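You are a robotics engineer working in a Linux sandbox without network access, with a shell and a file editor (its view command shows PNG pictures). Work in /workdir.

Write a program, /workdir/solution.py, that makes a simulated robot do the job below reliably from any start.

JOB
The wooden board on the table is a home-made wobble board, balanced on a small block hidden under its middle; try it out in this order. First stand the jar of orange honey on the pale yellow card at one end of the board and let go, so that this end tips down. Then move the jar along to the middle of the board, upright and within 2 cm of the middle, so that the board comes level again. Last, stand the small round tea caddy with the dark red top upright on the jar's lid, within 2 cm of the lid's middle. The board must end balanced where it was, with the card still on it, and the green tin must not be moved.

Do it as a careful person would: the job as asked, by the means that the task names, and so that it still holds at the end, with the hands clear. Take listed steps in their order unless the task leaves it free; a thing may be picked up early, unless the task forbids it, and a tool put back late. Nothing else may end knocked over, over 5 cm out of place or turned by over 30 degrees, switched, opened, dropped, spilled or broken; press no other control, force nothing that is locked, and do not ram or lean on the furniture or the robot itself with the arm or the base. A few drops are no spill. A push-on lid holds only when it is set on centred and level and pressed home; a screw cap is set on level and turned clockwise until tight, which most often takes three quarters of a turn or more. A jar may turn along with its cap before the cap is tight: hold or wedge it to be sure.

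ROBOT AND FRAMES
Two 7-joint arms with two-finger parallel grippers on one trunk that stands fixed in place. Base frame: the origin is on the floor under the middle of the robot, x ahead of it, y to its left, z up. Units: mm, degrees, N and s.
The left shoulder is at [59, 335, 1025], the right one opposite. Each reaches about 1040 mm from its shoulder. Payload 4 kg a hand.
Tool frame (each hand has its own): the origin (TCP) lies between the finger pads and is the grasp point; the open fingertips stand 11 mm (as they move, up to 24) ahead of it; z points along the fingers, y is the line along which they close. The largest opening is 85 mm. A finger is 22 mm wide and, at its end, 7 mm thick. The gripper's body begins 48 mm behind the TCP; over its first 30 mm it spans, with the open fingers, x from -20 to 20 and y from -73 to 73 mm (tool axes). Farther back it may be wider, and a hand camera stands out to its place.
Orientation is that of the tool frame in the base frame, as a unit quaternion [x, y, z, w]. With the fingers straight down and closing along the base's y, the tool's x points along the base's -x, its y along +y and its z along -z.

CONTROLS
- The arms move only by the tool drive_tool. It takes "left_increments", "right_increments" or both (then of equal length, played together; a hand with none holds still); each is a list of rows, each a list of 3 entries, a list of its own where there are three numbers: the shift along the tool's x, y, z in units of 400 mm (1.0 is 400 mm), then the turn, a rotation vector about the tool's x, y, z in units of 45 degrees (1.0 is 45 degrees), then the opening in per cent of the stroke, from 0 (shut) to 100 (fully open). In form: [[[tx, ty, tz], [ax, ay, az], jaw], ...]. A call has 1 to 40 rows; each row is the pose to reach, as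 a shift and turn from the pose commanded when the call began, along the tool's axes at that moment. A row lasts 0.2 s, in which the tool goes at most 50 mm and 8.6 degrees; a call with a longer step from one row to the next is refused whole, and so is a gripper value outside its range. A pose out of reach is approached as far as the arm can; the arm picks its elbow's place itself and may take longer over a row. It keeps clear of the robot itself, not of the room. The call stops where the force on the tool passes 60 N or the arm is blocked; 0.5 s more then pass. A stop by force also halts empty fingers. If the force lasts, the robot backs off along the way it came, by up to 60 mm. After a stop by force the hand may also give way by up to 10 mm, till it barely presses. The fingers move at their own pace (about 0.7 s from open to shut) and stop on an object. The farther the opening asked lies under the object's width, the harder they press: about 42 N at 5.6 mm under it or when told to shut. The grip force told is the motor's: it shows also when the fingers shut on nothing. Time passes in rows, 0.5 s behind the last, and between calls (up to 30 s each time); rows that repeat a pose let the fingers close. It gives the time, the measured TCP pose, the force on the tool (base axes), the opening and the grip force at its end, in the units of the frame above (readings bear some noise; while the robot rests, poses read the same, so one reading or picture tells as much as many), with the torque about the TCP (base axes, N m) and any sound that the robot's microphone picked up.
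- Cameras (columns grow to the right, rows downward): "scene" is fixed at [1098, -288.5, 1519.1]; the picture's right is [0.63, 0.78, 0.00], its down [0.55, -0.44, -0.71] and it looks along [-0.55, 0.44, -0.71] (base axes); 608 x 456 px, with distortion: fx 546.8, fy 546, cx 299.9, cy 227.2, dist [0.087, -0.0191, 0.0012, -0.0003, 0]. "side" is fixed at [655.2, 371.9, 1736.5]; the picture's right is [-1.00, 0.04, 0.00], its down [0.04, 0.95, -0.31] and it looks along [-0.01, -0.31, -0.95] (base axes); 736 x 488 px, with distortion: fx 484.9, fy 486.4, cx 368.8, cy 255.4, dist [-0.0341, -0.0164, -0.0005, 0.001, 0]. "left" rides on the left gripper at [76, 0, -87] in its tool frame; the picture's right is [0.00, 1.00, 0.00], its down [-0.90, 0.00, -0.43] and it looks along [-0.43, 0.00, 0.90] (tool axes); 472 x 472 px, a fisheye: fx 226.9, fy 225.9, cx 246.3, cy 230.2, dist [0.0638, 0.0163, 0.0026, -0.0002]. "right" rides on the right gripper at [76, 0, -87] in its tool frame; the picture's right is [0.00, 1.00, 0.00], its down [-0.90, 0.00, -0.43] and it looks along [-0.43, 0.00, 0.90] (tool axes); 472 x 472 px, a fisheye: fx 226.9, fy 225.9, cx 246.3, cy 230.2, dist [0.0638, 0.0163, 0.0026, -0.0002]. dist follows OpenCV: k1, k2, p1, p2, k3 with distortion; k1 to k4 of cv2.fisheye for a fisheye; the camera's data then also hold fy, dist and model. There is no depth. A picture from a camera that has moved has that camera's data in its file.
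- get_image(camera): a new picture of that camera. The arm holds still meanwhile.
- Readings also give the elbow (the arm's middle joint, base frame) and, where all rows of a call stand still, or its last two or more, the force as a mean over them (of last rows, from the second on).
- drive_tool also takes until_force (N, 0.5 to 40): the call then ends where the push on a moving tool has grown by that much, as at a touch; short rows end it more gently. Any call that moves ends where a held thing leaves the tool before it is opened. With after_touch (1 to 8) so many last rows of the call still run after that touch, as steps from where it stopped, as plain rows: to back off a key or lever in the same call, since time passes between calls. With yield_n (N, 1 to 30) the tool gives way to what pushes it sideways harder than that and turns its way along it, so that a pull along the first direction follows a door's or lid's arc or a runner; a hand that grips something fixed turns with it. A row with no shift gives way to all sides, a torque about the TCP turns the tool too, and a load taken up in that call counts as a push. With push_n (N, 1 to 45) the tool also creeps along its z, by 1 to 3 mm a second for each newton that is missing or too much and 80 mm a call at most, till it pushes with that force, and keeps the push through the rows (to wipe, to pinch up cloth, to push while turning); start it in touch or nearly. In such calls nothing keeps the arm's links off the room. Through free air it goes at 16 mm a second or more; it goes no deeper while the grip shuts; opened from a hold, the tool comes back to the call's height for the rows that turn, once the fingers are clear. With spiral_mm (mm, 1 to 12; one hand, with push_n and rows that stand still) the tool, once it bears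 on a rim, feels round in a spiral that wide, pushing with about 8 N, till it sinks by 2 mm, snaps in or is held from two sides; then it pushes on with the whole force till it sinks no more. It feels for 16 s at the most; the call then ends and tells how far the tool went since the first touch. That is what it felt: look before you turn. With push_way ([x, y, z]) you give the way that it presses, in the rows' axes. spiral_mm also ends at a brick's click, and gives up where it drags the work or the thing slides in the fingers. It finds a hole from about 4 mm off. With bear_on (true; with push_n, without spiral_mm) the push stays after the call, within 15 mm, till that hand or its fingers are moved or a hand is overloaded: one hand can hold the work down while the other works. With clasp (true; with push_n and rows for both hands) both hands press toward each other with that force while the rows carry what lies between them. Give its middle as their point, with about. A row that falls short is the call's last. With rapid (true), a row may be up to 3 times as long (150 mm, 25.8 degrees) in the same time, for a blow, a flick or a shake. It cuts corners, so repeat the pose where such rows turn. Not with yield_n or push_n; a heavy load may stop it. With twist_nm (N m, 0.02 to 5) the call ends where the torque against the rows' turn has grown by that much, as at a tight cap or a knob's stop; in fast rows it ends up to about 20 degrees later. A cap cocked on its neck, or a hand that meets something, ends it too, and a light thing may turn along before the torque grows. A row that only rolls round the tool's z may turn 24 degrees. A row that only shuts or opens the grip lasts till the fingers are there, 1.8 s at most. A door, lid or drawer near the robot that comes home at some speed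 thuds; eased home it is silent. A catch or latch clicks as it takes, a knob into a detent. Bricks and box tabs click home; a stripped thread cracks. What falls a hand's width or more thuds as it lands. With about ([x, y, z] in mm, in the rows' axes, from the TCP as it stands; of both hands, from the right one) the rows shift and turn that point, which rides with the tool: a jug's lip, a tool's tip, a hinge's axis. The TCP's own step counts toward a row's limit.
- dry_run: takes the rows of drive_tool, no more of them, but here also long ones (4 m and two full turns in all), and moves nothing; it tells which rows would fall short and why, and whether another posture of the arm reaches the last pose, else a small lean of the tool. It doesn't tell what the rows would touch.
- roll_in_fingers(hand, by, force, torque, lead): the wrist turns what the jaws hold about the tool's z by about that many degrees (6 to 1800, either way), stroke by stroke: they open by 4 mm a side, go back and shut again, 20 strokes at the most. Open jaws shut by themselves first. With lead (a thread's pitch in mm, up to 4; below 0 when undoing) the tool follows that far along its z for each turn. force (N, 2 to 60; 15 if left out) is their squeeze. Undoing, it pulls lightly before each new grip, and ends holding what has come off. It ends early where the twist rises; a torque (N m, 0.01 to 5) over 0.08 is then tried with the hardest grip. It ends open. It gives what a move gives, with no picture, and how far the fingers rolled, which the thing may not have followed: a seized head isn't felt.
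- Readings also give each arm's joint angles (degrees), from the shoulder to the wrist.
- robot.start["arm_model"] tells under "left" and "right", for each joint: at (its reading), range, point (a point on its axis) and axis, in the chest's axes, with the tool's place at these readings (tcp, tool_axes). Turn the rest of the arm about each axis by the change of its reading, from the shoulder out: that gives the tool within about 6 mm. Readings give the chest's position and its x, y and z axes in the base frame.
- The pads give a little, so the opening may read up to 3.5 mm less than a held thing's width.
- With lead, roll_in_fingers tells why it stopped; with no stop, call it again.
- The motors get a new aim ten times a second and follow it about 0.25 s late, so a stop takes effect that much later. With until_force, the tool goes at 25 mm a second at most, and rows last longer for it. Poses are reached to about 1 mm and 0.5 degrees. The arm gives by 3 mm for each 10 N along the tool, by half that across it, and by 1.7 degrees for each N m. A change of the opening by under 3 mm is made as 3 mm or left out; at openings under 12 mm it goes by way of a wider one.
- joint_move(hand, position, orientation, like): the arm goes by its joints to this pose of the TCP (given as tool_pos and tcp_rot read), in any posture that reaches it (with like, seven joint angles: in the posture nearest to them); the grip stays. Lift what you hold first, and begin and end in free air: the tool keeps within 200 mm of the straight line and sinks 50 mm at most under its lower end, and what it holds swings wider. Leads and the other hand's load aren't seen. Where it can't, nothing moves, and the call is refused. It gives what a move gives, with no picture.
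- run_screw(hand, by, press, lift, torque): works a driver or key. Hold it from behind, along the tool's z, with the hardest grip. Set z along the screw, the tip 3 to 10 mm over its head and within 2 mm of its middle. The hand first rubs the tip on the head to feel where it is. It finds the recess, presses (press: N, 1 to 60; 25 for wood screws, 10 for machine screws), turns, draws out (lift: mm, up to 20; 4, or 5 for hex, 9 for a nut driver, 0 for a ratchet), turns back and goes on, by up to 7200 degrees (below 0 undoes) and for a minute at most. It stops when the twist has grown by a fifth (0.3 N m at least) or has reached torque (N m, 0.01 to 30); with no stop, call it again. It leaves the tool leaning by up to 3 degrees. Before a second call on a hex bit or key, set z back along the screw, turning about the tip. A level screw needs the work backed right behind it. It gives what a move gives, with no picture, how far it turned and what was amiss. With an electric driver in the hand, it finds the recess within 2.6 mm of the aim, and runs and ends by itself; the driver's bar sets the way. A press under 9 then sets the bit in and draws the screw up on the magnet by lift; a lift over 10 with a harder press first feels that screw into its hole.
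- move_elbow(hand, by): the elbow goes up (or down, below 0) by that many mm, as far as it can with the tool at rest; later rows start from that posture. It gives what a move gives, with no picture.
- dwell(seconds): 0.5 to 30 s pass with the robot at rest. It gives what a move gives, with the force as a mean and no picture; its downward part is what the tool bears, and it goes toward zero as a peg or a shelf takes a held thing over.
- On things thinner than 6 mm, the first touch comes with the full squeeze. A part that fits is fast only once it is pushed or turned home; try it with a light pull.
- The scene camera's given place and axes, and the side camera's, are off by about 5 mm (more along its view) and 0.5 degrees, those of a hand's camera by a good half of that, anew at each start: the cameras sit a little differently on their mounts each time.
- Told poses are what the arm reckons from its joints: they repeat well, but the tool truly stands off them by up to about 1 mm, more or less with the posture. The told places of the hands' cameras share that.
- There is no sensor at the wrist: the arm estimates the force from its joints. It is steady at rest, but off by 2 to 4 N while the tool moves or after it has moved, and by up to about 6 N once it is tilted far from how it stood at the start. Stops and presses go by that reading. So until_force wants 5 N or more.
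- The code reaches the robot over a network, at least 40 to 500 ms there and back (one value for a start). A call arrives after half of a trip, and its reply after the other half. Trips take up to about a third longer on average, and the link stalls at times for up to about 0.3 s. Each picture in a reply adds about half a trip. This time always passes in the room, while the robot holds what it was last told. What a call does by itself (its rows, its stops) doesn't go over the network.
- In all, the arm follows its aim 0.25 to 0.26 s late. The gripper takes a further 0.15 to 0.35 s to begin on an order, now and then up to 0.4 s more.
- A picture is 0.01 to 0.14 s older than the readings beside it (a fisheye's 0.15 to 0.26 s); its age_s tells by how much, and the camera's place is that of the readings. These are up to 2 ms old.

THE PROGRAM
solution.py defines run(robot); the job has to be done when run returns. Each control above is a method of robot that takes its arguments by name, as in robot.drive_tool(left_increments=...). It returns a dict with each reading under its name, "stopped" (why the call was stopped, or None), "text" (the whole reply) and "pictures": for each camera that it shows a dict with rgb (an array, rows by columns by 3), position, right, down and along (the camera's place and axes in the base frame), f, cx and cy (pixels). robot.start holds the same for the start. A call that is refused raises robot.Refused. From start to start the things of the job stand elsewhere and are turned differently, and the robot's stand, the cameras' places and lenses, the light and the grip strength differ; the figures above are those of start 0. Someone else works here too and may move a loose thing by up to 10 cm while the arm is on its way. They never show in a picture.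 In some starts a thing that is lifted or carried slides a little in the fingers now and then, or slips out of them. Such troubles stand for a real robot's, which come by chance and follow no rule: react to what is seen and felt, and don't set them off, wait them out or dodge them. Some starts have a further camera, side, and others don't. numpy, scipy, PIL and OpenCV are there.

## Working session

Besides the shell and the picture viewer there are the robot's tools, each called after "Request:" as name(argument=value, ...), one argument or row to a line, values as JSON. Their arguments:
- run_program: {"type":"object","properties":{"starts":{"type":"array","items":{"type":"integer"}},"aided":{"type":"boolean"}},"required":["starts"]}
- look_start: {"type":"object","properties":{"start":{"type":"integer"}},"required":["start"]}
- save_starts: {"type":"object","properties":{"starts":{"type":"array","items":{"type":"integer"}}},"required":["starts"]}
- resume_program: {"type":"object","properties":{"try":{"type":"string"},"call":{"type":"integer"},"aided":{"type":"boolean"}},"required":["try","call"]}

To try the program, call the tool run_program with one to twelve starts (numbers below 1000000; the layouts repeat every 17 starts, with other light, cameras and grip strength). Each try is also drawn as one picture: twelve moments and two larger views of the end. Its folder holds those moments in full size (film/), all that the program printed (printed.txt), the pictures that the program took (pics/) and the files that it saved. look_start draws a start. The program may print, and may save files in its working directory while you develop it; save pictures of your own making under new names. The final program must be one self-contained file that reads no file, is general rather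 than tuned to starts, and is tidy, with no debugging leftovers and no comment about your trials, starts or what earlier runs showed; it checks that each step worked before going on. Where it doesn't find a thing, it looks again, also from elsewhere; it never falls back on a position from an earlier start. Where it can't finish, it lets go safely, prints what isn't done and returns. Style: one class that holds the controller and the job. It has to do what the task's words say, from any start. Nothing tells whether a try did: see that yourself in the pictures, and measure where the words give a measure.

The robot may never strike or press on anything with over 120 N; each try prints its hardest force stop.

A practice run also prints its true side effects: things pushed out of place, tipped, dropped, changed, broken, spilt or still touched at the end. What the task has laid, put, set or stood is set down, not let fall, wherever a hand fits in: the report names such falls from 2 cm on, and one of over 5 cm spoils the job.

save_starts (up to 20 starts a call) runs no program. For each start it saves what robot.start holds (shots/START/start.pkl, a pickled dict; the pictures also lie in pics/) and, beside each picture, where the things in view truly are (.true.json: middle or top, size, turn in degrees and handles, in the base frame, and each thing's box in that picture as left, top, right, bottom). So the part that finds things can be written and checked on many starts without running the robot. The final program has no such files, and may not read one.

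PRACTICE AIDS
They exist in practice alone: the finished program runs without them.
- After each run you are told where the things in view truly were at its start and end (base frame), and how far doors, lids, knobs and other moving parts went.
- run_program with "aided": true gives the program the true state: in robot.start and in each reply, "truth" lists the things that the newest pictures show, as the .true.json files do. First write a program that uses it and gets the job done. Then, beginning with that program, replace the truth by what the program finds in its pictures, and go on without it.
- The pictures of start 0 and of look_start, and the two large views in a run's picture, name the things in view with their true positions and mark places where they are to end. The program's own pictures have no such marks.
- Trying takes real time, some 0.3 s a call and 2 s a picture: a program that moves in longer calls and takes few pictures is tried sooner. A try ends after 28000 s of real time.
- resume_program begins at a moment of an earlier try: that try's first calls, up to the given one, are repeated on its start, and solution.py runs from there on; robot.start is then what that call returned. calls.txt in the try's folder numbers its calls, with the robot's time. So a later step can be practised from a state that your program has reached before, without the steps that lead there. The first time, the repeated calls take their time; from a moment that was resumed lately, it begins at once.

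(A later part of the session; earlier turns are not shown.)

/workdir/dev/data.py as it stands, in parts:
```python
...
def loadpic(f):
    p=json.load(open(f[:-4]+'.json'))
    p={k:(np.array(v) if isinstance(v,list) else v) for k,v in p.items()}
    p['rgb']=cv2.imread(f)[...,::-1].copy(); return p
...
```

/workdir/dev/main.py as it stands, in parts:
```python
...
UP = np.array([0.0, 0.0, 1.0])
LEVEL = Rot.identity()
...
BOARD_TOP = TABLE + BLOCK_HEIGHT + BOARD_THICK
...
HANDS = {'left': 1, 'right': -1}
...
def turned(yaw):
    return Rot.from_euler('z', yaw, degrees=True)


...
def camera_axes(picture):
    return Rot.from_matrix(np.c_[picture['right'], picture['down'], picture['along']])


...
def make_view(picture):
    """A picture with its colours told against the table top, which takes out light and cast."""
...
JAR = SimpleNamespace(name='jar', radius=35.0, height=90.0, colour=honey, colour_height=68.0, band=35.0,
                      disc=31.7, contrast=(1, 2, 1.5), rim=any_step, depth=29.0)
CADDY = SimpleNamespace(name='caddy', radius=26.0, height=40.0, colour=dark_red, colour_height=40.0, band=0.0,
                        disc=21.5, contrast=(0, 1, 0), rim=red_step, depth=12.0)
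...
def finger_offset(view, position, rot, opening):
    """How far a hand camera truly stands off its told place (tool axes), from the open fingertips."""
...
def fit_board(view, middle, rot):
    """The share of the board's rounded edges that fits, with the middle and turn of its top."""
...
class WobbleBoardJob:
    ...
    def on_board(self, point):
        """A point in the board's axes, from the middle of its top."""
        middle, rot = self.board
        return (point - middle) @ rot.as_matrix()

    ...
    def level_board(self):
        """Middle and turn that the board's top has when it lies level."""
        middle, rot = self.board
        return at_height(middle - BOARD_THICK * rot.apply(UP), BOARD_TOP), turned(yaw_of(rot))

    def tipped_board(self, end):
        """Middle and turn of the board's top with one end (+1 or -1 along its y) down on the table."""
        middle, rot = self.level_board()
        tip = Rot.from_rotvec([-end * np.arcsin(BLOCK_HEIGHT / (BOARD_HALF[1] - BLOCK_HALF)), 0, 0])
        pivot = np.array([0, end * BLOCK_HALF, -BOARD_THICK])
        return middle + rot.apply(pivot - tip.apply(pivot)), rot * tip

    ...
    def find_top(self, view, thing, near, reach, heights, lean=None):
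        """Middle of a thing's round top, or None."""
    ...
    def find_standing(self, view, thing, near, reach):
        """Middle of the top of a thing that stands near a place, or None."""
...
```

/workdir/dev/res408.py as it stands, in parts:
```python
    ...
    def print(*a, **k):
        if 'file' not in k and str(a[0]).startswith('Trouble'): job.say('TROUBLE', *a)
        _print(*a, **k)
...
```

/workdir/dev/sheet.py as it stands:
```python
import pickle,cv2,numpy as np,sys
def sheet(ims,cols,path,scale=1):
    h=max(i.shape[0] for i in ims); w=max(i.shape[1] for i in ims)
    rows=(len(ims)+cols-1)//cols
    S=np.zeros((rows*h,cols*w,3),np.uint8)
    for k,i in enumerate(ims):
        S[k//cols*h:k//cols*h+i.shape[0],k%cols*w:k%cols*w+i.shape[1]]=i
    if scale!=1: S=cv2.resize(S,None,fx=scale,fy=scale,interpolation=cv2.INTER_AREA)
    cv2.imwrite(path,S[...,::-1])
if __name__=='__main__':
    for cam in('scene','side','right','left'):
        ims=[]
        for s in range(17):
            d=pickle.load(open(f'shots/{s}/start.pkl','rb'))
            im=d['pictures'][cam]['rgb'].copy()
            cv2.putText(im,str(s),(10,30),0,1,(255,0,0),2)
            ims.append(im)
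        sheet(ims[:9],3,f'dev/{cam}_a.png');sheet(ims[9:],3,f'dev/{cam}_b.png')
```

```bash
cd /workdir; for d in runs/042_*; do echo "$d: $(cat $d/printed.txt | tr '\n' '|')"; done; cd dev; python step1.py 042; echo; cd ..; ls runs/042_start624; cat runs/042_start624/calls.txt | cut -c1-150 | sed -n 1,110p
```

```text
runs/042_start150404: Done.|
runs/042_start18233: Done.|
runs/042_start333338: Done.|
runs/042_start624: Done.|
runs/042_start625: Done.|
runs/042_start626: Done.|
runs/042_start627: Done.|
runs/042_start628: Done.|
runs/042_start640129: Done.|
runs/042_start7341: Done.|
runs/042_start918273: Done.|
runs/042_start92717: Done.|
150404 0/7/1/0/0 | 18233 1/6/1/1/1 | 333338 1/7/1/1/1 | 624 1/6/0/1/1 | 625 1/6/0/0/0 | 626 1/6/1/1/0 | 627 0/6/0/1/1/1/1 | 628 1/7/0/0/1 | 640129 0/6/1/0/1 | 7341 1/6/0/0/0 | 918273 0/7/0/0/0 | 92717 0/6/1/1/1 | 
calls.txt
film
film.png
pics
printed.txt
solution.py
1 3.2 s drive_tool
2 6.5 s drive_tool
3 6.6 s get_image
4 10.5 s drive_tool
5 14.5 s drive_tool
6 14.8 s get_image
7 15.6 s get_image
8 15.8 s get_image
9 16.1 s get_image
10 16.3 s get_image
11 19.4 s drive_tool
12 19.5 s get_image
13 23.2 s drive_tool
14 24.8 s drive_tool
15 25.0 s get_image
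16 27.2 s drive_tool
17 27.3 s get_image
18 31.5 s drive_tool
19 31.7 s get_image
20 34.2 s drive_tool
21 34.3 s get_image
22 35.6 s drive_tool
23 35.8 s get_image
24 38.0 s drive_tool
25 38.1 s get_image
26 39.1 s drive_tool
27 39.3 s get_image
28 41.4 s drive_tool
29 41.6 s get_image
30 43.6 s drive_tool
31 43.7 s get_image
32 44.9 s drive_tool
33 45.1 s get_image
34 46.3 s drive_tool
35 46.5 s get_image
36 47.7 s drive_tool
37 47.9 s get_image
38 49.2 s drive_tool
39 49.5 s get_image
40 50.7 s drive_tool
41 50.8 s get_image
42 53.9 s drive_tool
43 56.1 s drive_tool
44 57.3 s drive_tool
45 58.4 s drive_tool
46 59.7 s drive_tool
47 59.9 s get_image
48 62.0 s drive_tool
49 62.1 s get_image
50 64.1 s drive_tool
51 64.3 s get_image
52 69.2 s drive_tool
53 69.4 s get_image
54 71.0 s drive_tool
55 71.1 s get_image
56 73.0 s drive_tool
57 73.1 s get_image
58 74.4 s drive_tool
59 75.4 s drive_tool
60 75.5 s get_image
61 77.2 s drive_tool
62 77.3 s get_image
63 78.5 s drive_tool
64 78.7 s get_image
65 79.9 s drive_tool
66 80.0 s get_image
67 81.4 s drive_tool
68 81.6 s get_image
69 82.8 s drive_tool
70 83.0 s get_image
71 85.1 s drive_tool
72 86.8 s drive_tool
73 88.0 s drive_tool
74 89.2 s drive_tool
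75 91.2 s drive_tool
76 91.3 s get_image
77 94.5 s drive_tool
78 96.3 s drive_tool
79 96.4 s get_image
80 98.8 s drive_tool
81 99.0 s get_image
82 102.2 s drive_tool
83 102.3 s get_image
84 104.0 s drive_tool
85 104.2 s get_image
86 105.4 s drive_tool
87 105.5 s get_image
88 109.1 s drive_tool
89 109.2 s get_image
90 111.5 s drive_tool
91 111.7 s get_image
92 112.0 s get_image
93 114.3 s drive_tool
94 114.5 s get_image
95 117.6 s drive_tool
96 119.1 s drive_tool
97 120.7 s drive_tool
98 122.7 s drive_tool
99 124.3 s drive_tool
100 126.6 s drive_tool
101 126.7 s get_image
102 131.8 s dwell
103 131.9 s get_image
104 134.9 s drive_tool
```

View /workdir/runs/042_start624/film.png

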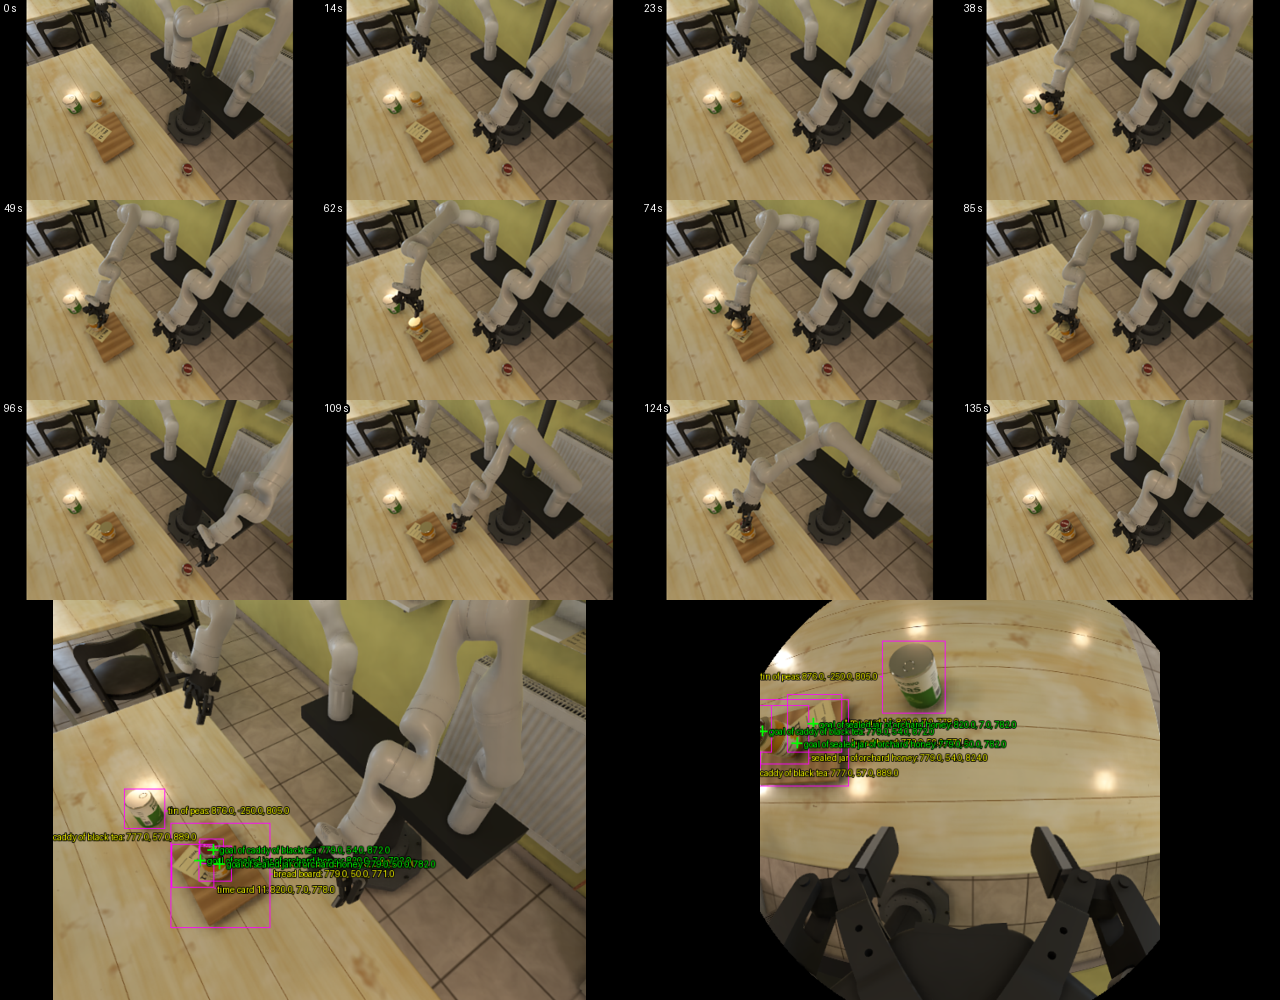

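View /workdir/runs/042_start627/film.png

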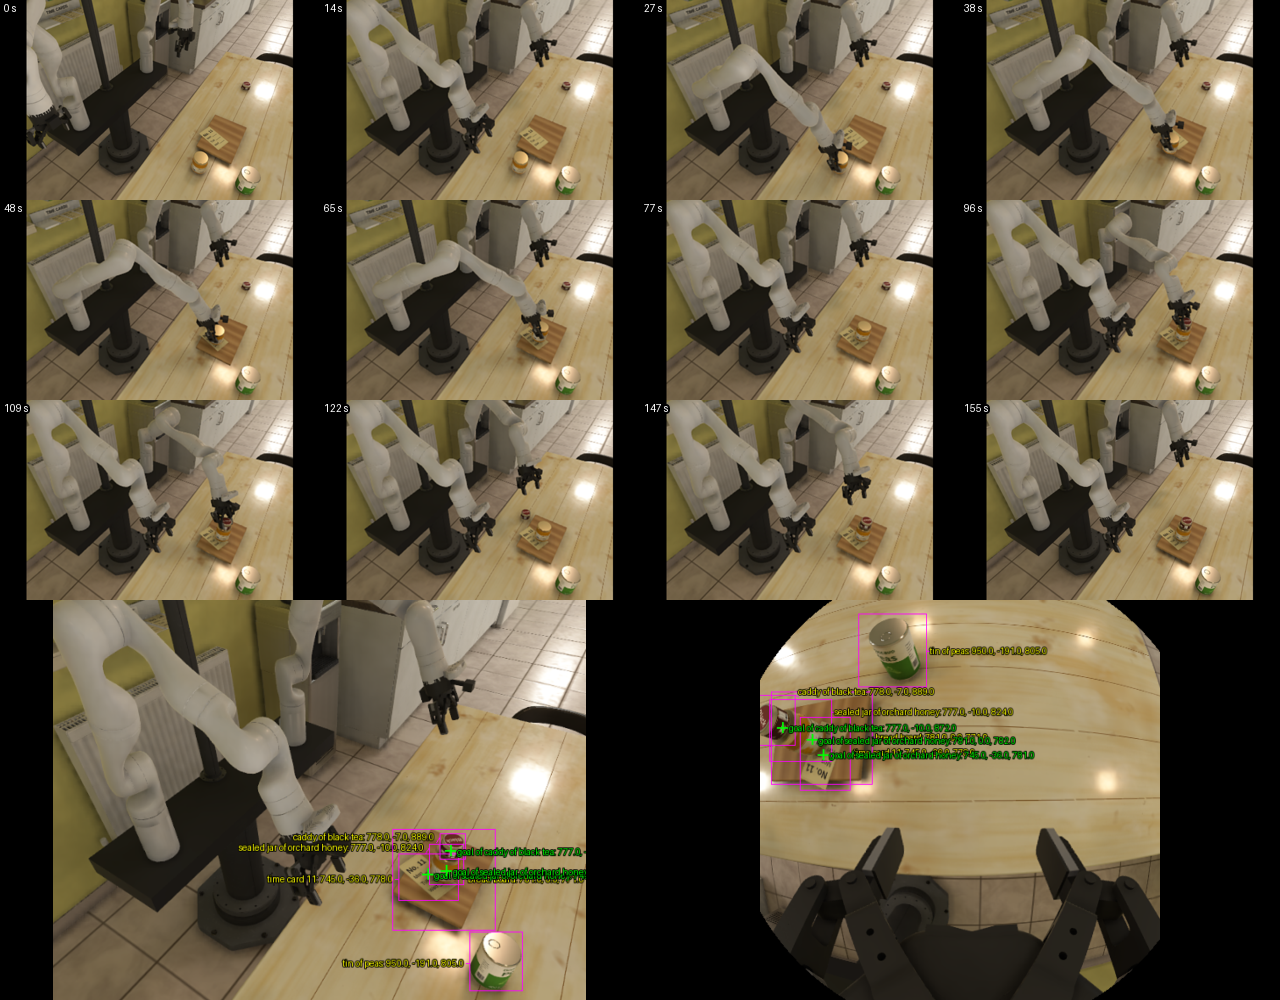

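```bash
cd /workdir; cat dev/step1.py; ls runs/042_start627/pics | grep png | tr '\n' ' '; echo; sed -n 60,139p runs/042_start627/calls.txt | tr '\n' ';'; echo; ls runs/042_start624/pics | grep png | tr '\n' ' '
```

```text
import sys,glob,os,cv2,numpy as np
import data
from main import *
from sheet import sheet
ims=[]
for d in sorted(sum((glob.glob(f'../runs/{a}_*') for a in sys.argv[1:]),[])):
    fs=[f for f in sorted(glob.glob(d+'/pics/*.png')) if not os.path.basename(f).startswith('000_')]
    P=[data.loadpic(f) for f in fs]; J=WobbleBoardJob.__new__(WobbleBoardJob); J.tops={}
    J.board=spot_board([make_view(p) for p in P[2:5]]); o=[]; shown=False
    for p in P[5:]:
        if p['model']!='fisheye' or not 1078<p['position'][2]<1088 or abs(p['along'][2])<.99 or apart(p['position'],J.board[0])>130: continue
        v=make_view(p); q,m,r=max((fit_board(v,*g) for g in (J.level_board(),J.tipped_board(1),J.tipped_board(-1))),key=lambda f:f[0])
        if q<.5: continue
        J.board=m,r; tilt=np.degrees(np.arccos(r.apply(UP)[2])); o.append('%.0f'%tilt)
        if tilt>4 and not shown:
            shown=True; c=project(v,m).astype(int); im=p['rgb'][max(0,c[1]-130):c[1]+130,max(0,c[0]-150):c[0]+150].copy()
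            cv2.putText(im,d.split('start')[1]+' %.0fdeg'%tilt,(5,22),0,.7,(255,0,0),2); ims.append(im)
    print(d.split('start')[1],'/'.join(o),end=' | ')
sheet(ims,6 if len(ims)>12 else 4,'v1.png')
000_left.png 000_right.png 000_scene.png 000_side.png 004_left.png 008_right.png 009_scene.png 010_right.png 011_left.png 012_side.png 014_right.png 017_right.png 019_right.png 022_right.png 024_right.png 026_right.png 028_right.png 031_right.png 033_right.png 035_right.png 037_right.png 040_right.png 042_right.png 044_right.png 046_right.png 049_right.png 057_right.png 060_right.png 062_right.png 065_right.png 067_right.png 069_right.png 072_right.png 074_right.png 081_right.png 085_left.png 087_left.png 090_left.png 092_left.png 094_left.png 097_left.png 099_left.png 100_left.png 102_left.png 109_left.png 112_left.png 114_left.png 116_left.png 119_left.png 121_left.png 123_left.png 126_left.png 133_left.png 135_left.png 137_left.png 140_left.png 142_left.png 144_left.png 146_left.png 148_left.png 149_left.png 152_left.png 159_left.png 161_left.png 
60 64.7 s drive_tool;61 64.8 s get_image;62 65.9 s drive_tool;63 66.0 s get_image;64 68.0 s drive_tool;65 69.6 s drive_tool;66 70.8 s drive_tool;67 72.0 s drive_tool;68 73.1 s drive_tool;69 73.2 s get_image;70 76.8 s drive_tool;71 78.6 s drive_tool;72 78.6 s get_image;73 80.2 s drive_tool;74 80.3 s get_image;75 83.3 s drive_tool;76 83.4 s get_image;77 85.3 s drive_tool;78 85.4 s get_image;79 86.5 s drive_tool;80 86.6 s get_image;81 89.5 s drive_tool;82 89.6 s get_image;83 91.1 s drive_tool;84 91.2 s get_image;85 91.4 s get_image;86 93.2 s drive_tool;87 93.3 s get_image;88 96.2 s drive_tool;89 97.8 s drive_tool;90 99.0 s drive_tool;91 99.8 s drive_tool;92 101.0 s drive_tool;93 101.1 s get_image;94 102.8 s drive_tool;95 102.9 s get_image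;96 104.0 s drive_tool;97 104.1 s get_image;98 107.2 s drive_tool;99 107.3 s get_image;100 109.1 s drive_tool;101 109.2 s get_image;102 110.3 s drive_tool;103 110.4 s get_image;104 112.8 s drive_tool;105 112.9 s get_image;106 115.2 s drive_tool;107 115.2 s get_image;108 117.3 s drive_tool;109 118.8 s drive_tool;110 120.0 s drive_tool;111 121.5 s drive_tool;112 122.7 s drive_tool;113 122.8 s get_image;114 125.3 s drive_tool;115 125.4 s get_image;116 127.1 s drive_tool;117 127.2 s get_image;118 131.0 s drive_tool;119 131.1 s get_image;120 132.8 s drive_tool;121 132.8 s get_image;122 134.0 s drive_tool;123 134.1 s get_image;124 135.2 s drive_tool;125 135.2 s get_image;126 136.8 s drive_tool;127 136.8 s get_image;128 137.1 s get_image;129 138.6 s drive_tool;130 138.7 s get_image;131 141.6 s drive_tool;132 143.0 s drive_tool;133 144.9 s drive_tool;134 145.8 s drive_tool;135 147.2 s drive_tool;136 147.2 s get_image;137 152.2 s dwell;138 152.3 s get_image;139 155.3 s drive_tool;
000_left.png 000_right.png 000_scene.png 000_side.png 004_left.png 008_right.png 009_scene.png 010_right.png 011_left.png 012_side.png 014_left.png 018_right.png 020_right.png 023_right.png 025_right.png 027_right.png 030_right.png 032_right.png 034_right.png 037_right.png 039_right.png 041_right.png 043_right.png 046_right.png 048_right.png 055_right.png 058_right.png 060_right.png 063_right.png 065_right.png 067_right.png 071_right.png 073_right.png 075_right.png 078_right.png 080_right.png 082_right.png 090_right.png 094_left.png 096_left.png 099_left.png 101_left.png 103_left.png 106_left.png 108_left.png 109_left.png 111_left.png 120_left.png 123_left.png 
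```

View /workdir/dev/v1.png

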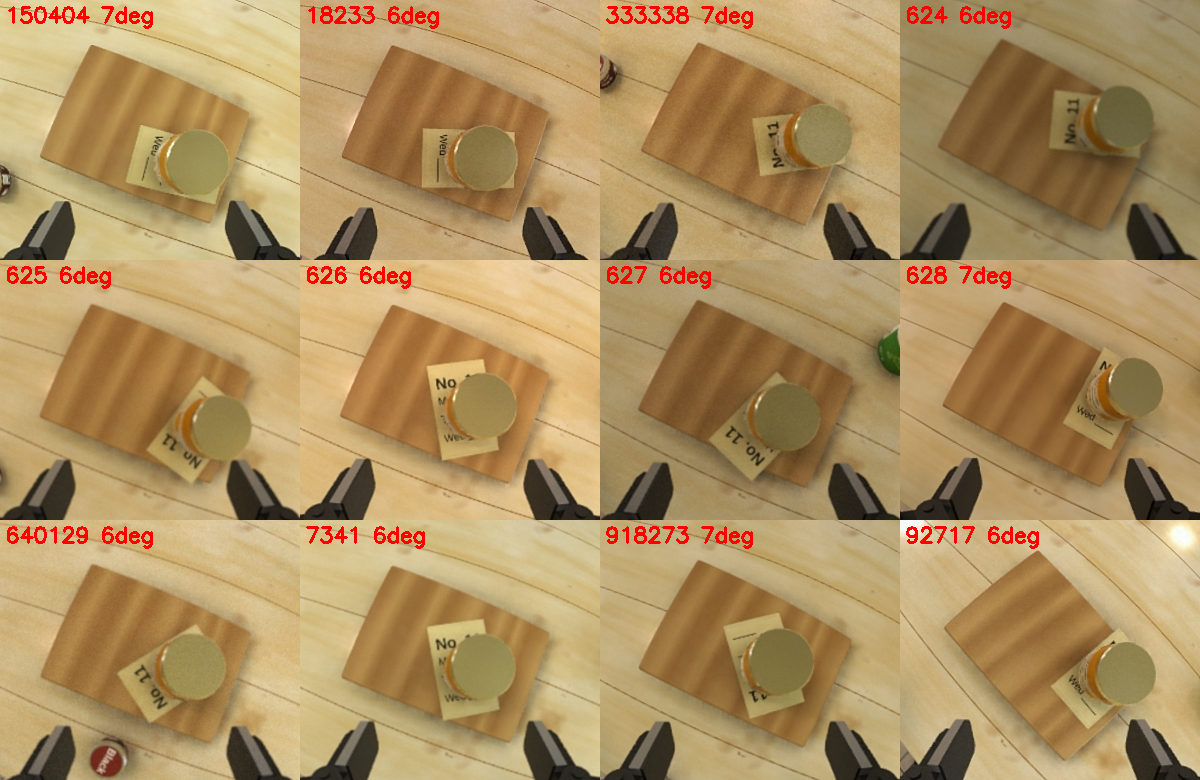

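```bash
cd /workdir/dev; cat > chk42.py <<'E'
import glob,os,cv2,numpy as np,data
from main import *
from sheet import sheet
def L(s,n): return data.loadpic(glob.glob(f'../runs/042_start{s}/pics/{n:03d}_*.png')[0])
J=WobbleBoardJob.__new__(WobbleBoardJob); J.tops={}
J.board=np.array([780.,0,778]),turned(0)
for n in (81,109,133,159,161):
    p=L(627,n); v=make_view(p)
    q,m,r=max((fit_board(v,*g) for g in (J.level_board(),J.tipped_board(1),J.tipped_board(-1))),key=lambda f:f[0])
    J.board=m,r
    cad=J.find_standing(v,CADDY,m,200)
    cov=cad is not None and cad[2]>BOARD_TOP+JAR.height
    lid=J.tops.get('jar') if cov else J.find_standing(v,JAR,m,200)
    print(n,'share %.2f'%q,m.round(1),'slope',np.degrees(r.inv().apply(UP)[:2]).round(1),'lid',None if lid is None else lid.round(1),'on board',None if lid is None else J.on_board(lid)[:2].round(1), 'caddy',None if cad is None else cad.round(1))
ims=[]
for n in (14,46,48,55,58,63,67,71,73,78,82,90):
    p=L(624,n); im=p['rgb'].copy(); cv2.putText(im,'624 #%d'%n,(5,22),0,.7,(255,0,0),2); ims.append(im[:400,36:436])
sheet(ims,4,'v2.png')
E
python chk42.py
```

```text
81 share 0.84 [779.3  -4.  784.9] slope [-0.2  0. ] lid [777.2 -13.4 868. ] on board [-2.2 -9.3] caddy None
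109 share 0.82 [7.801e+02 3.000e-01 7.803e+02] slope [0.  0.6] lid [777.2 -13.4 868. ] on board [ -2.7 -12.8] caddy [777.6 -15.1 907.9]
133 share 0.84 [ 7.814e+02 -4.000e-01  7.817e+02] slope [0.2 0.8] lid [776.6  -9.7 867.9] on board [-4.4 -8.2] caddy [641.3 105.5 790. ]
159 share 0.83 [780.8  -0.8 781. ] slope [0.2 0.6] lid [776.6  -9.7 867.9] on board [-3.9 -8. ] caddy [778.8  -8.7 907.9]
161 share 0.83 [780.8  -1.6 781.4] slope [0.3 0.5] lid [776.6  -9.7 867.9] on board [-3.8 -7.3] caddy [778.7  -9.3 907.9]
```

View /workdir/dev/v2.png

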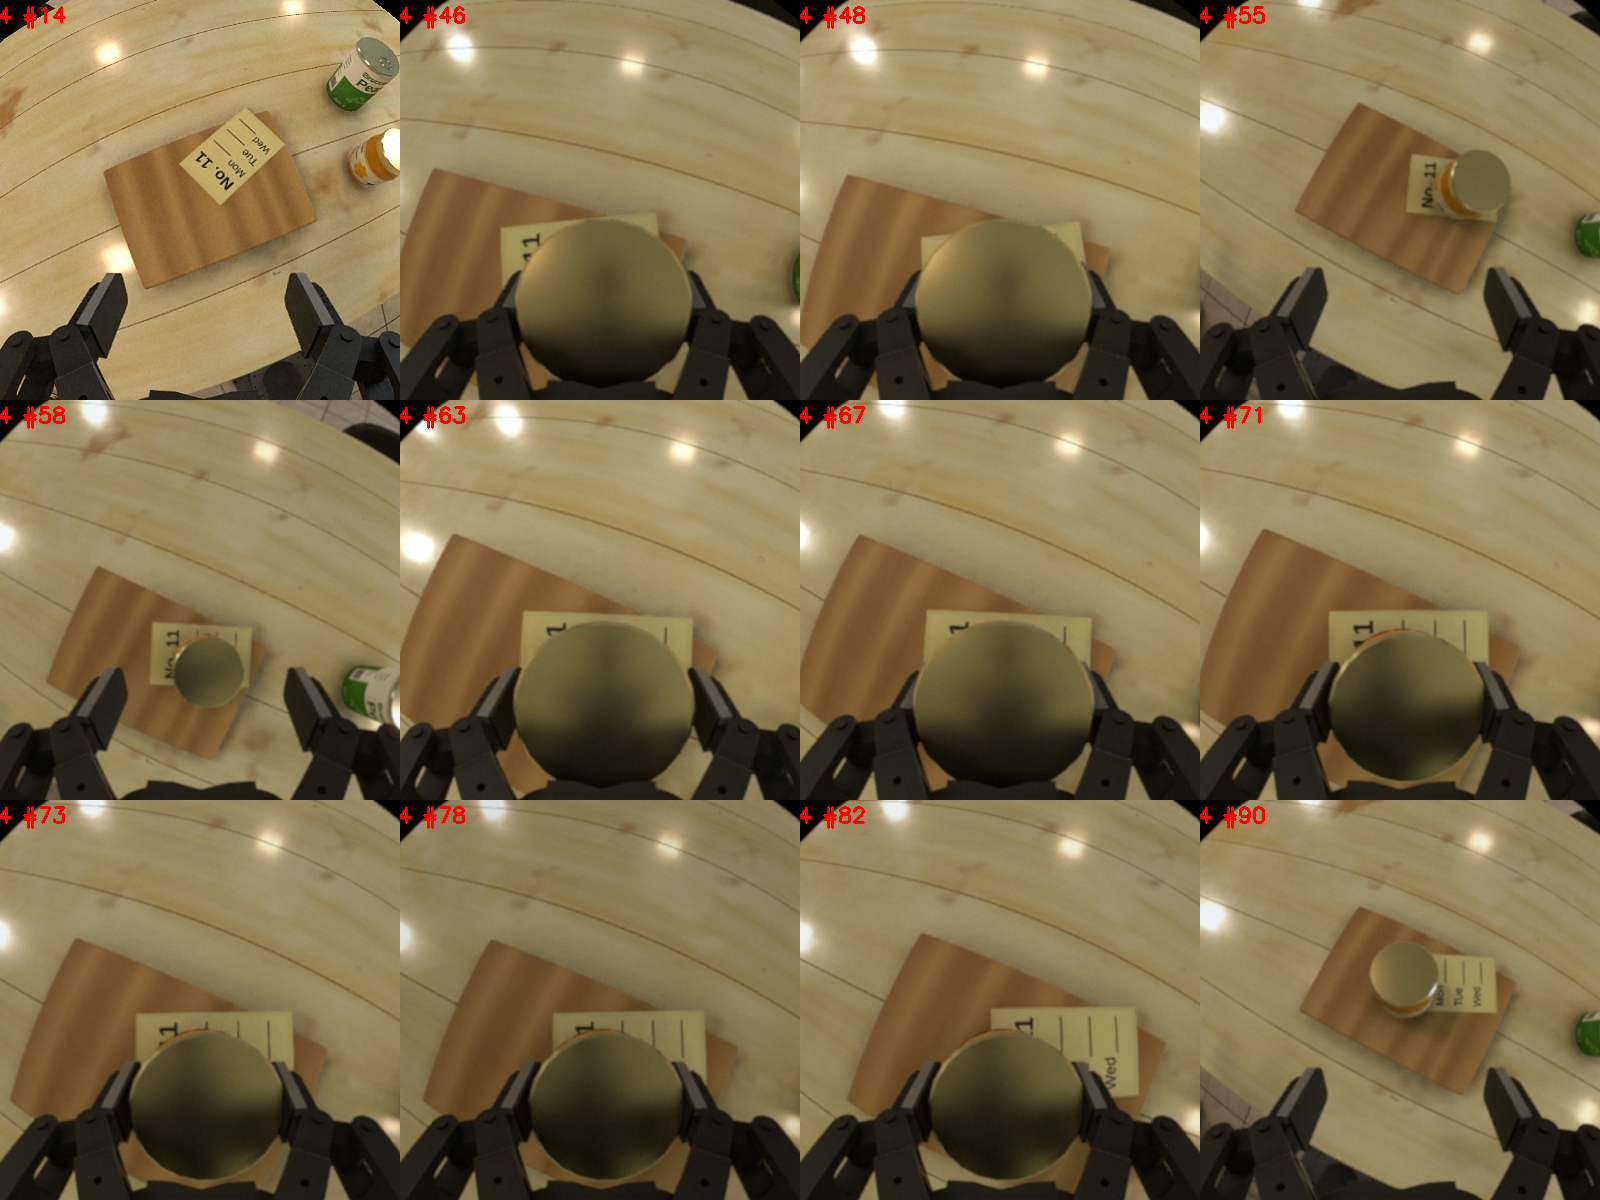

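```bash
cd /workdir/dev; cat > chk43.py <<'E'
import glob,os,sys,cv2,numpy as np,data
from main import *
from multiprocessing import Pool
MP=np.array([76.,0,-87]); 
al=np.array([-0.43,0,0.90]); al/=np.linalg.norm(al); ri=np.array([0,1.,0]); MA=Rot.from_matrix(np.c_[ri,np.cross(al,ri),al])
def mk(f,off):
    p=data.loadpic(f); v=make_view(p); rot=camera_axes(v)*MA.inv(); v['tool']=v['position']-rot.apply(MP),rot
    v['position']=v['position']+rot.apply(off); return v
def offs(d):
    o={}
    for h in HANDS:
        f=[f for f in sorted(glob.glob(d+f'/pics/*_{h}.png')) if not os.path.basename(f).startswith('000')][0]
        v=mk(f,np.zeros(3)); o[h]=finger_offset(v,*v['tool'],85.)
    return o
def one(d):
    o=offs(d); J=WobbleBoardJob.__new__(WobbleBoardJob); J.tops={}; seq=[]
    for f in sorted(glob.glob(d+'/pics/*.png')):
        b=os.path.basename(f); h=b[4:-4]
        if h not in HANDS or b.startswith('000'): continue
        v=mk(f,o[h]); pos,rot=v['tool']
        if pos[2]>935: seq.append(None); continue
        hit=None
        for th in (JAR,CADDY):
            e=pos+th.depth*UP
            t=J.find_top(v,th,e,12,e[2]-np.arange(-3,30,3),LEVEL)
            if t is not None and -5<e[2]-t[2]<30: hit=(th.name,int(b[:3]),e[2]-t[2])
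        seq.append(hit)
    runs=[];cur=[]
    for s in seq+[None]:
        if s and (not cur or cur[-1][0]==s[0]): cur.append(s)
        else:
            if len(cur)>2: runs.append('%s %.0f'%(cur[0][0],max(c[2] for c in cur[1:])-cur[1][2]))
            cur=[s] if s else []
    return d.split('start')[1],runs
if __name__=='__main__':
    d='../runs/042_start627'; o=offs(d); print(o)
    J=WobbleBoardJob.__new__(WobbleBoardJob); J.tops={}; J.board=np.array([780.,0,778]),turned(0)
    for n,h in ((81,'right'),(109,'left'),(133,'left'),(159,'left')):
        v=mk(f'{d}/pics/{n:03d}_{h}.png',o[h])
        q,m,r=max((fit_board(v,*g) for g in (J.level_board(),J.tipped_board(1),J.tipped_board(-1))),key=lambda f:f[0]); J.board=m,r
        cad=J.find_standing(v,CADDY,m,200); cov=cad is not None and cad[2]>BOARD_TOP+JAR.height
        lid=J.tops.get('jar') if cov else J.find_standing(v,JAR,m,200)
        print(n,h,m.round(1),'slope',np.degrees(r.inv().apply(UP)[:2]).round(1),'off middle %.1f'%np.linalg.norm(J.on_board(lid)[:2]))
    with Pool(4) as P:
        for r in P.map(one,sorted(glob.glob('../runs/04[12]_*'))): print(*r)
E
timeout 550 python chk43.py
```

```text
{'left': array([-1.25, -2.75,  2.  ]), 'right': array([-1.5, -0.5,  5.5])}
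81 right [780.3  -3.1 779.4] slope [-0.3  0. ] off middle 10.6
109 left [781.2   2.9 777.9] slope [0.1 0.6] off middle 15.5
133 left [782.4   2.1 779.4] slope [0.1 0.9] off middle 9.1
159 left [781.8   1.8 778.7] slope [0.2 0.5] off middle 8.9
612 ['jar 0', 'jar 0', 'caddy 0']
613 ['jar 0', 'jar 0', 'caddy 0']
614 ['jar 0', 'jar 0', 'caddy 0']
615 ['jar 0', 'jar 1', 'caddy 0']
616 ['jar 2', 'jar 0', 'caddy 0']
617 ['jar 0', 'jar 1', 'caddy 0']
618 ['jar 0', 'jar 0', 'caddy 0']
619 ['jar 0', 'caddy 0']
620 ['jar 0', 'jar 5', 'caddy 0']
621 ['jar 0', 'jar 0', 'caddy 0']
622 ['jar 0', 'jar 0', 'caddy 0']
623 ['jar 0', 'jar 0', 'caddy 0']
150404 ['jar 0', 'jar 0', 'caddy 0']
18233 ['jar 1', 'jar 0', 'caddy 0']
333338 ['jar 0', 'jar 1', 'caddy 0']
624 ['jar 1', 'jar 15', 'caddy 0']
625 ['jar 0', 'jar 0', 'caddy 0']
626 ['jar 0', 'caddy 1']
627 ['jar 0', 'jar 0', 'caddy 0', 'caddy 0', 'caddy 0']
628 ['jar 0', 'jar 0', 'caddy 0']
640129 ['jar 2', 'jar 9', 'caddy 0']
7341 ['jar 0', 'jar 0', 'caddy 0']
918273 ['jar 5', 'jar 1', 'caddy 3']
92717 ['jar 0', 'jar 0', 'caddy 0']
```

```bash
cd /workdir; md5sum solution.py runs/042_start624/solution.py runs/041_start612/solution.py; grep -nE "truth|open\(|pickle|imwrite|np\.load" solution.py
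```

```text
e49986d4b53070d3138d3783fa1baba0  solution.py
e49986d4b53070d3138d3783fa1baba0  runs/042_start624/solution.py
e49986d4b53070d3138d3783fa1baba0  runs/041_start612/solution.py
```

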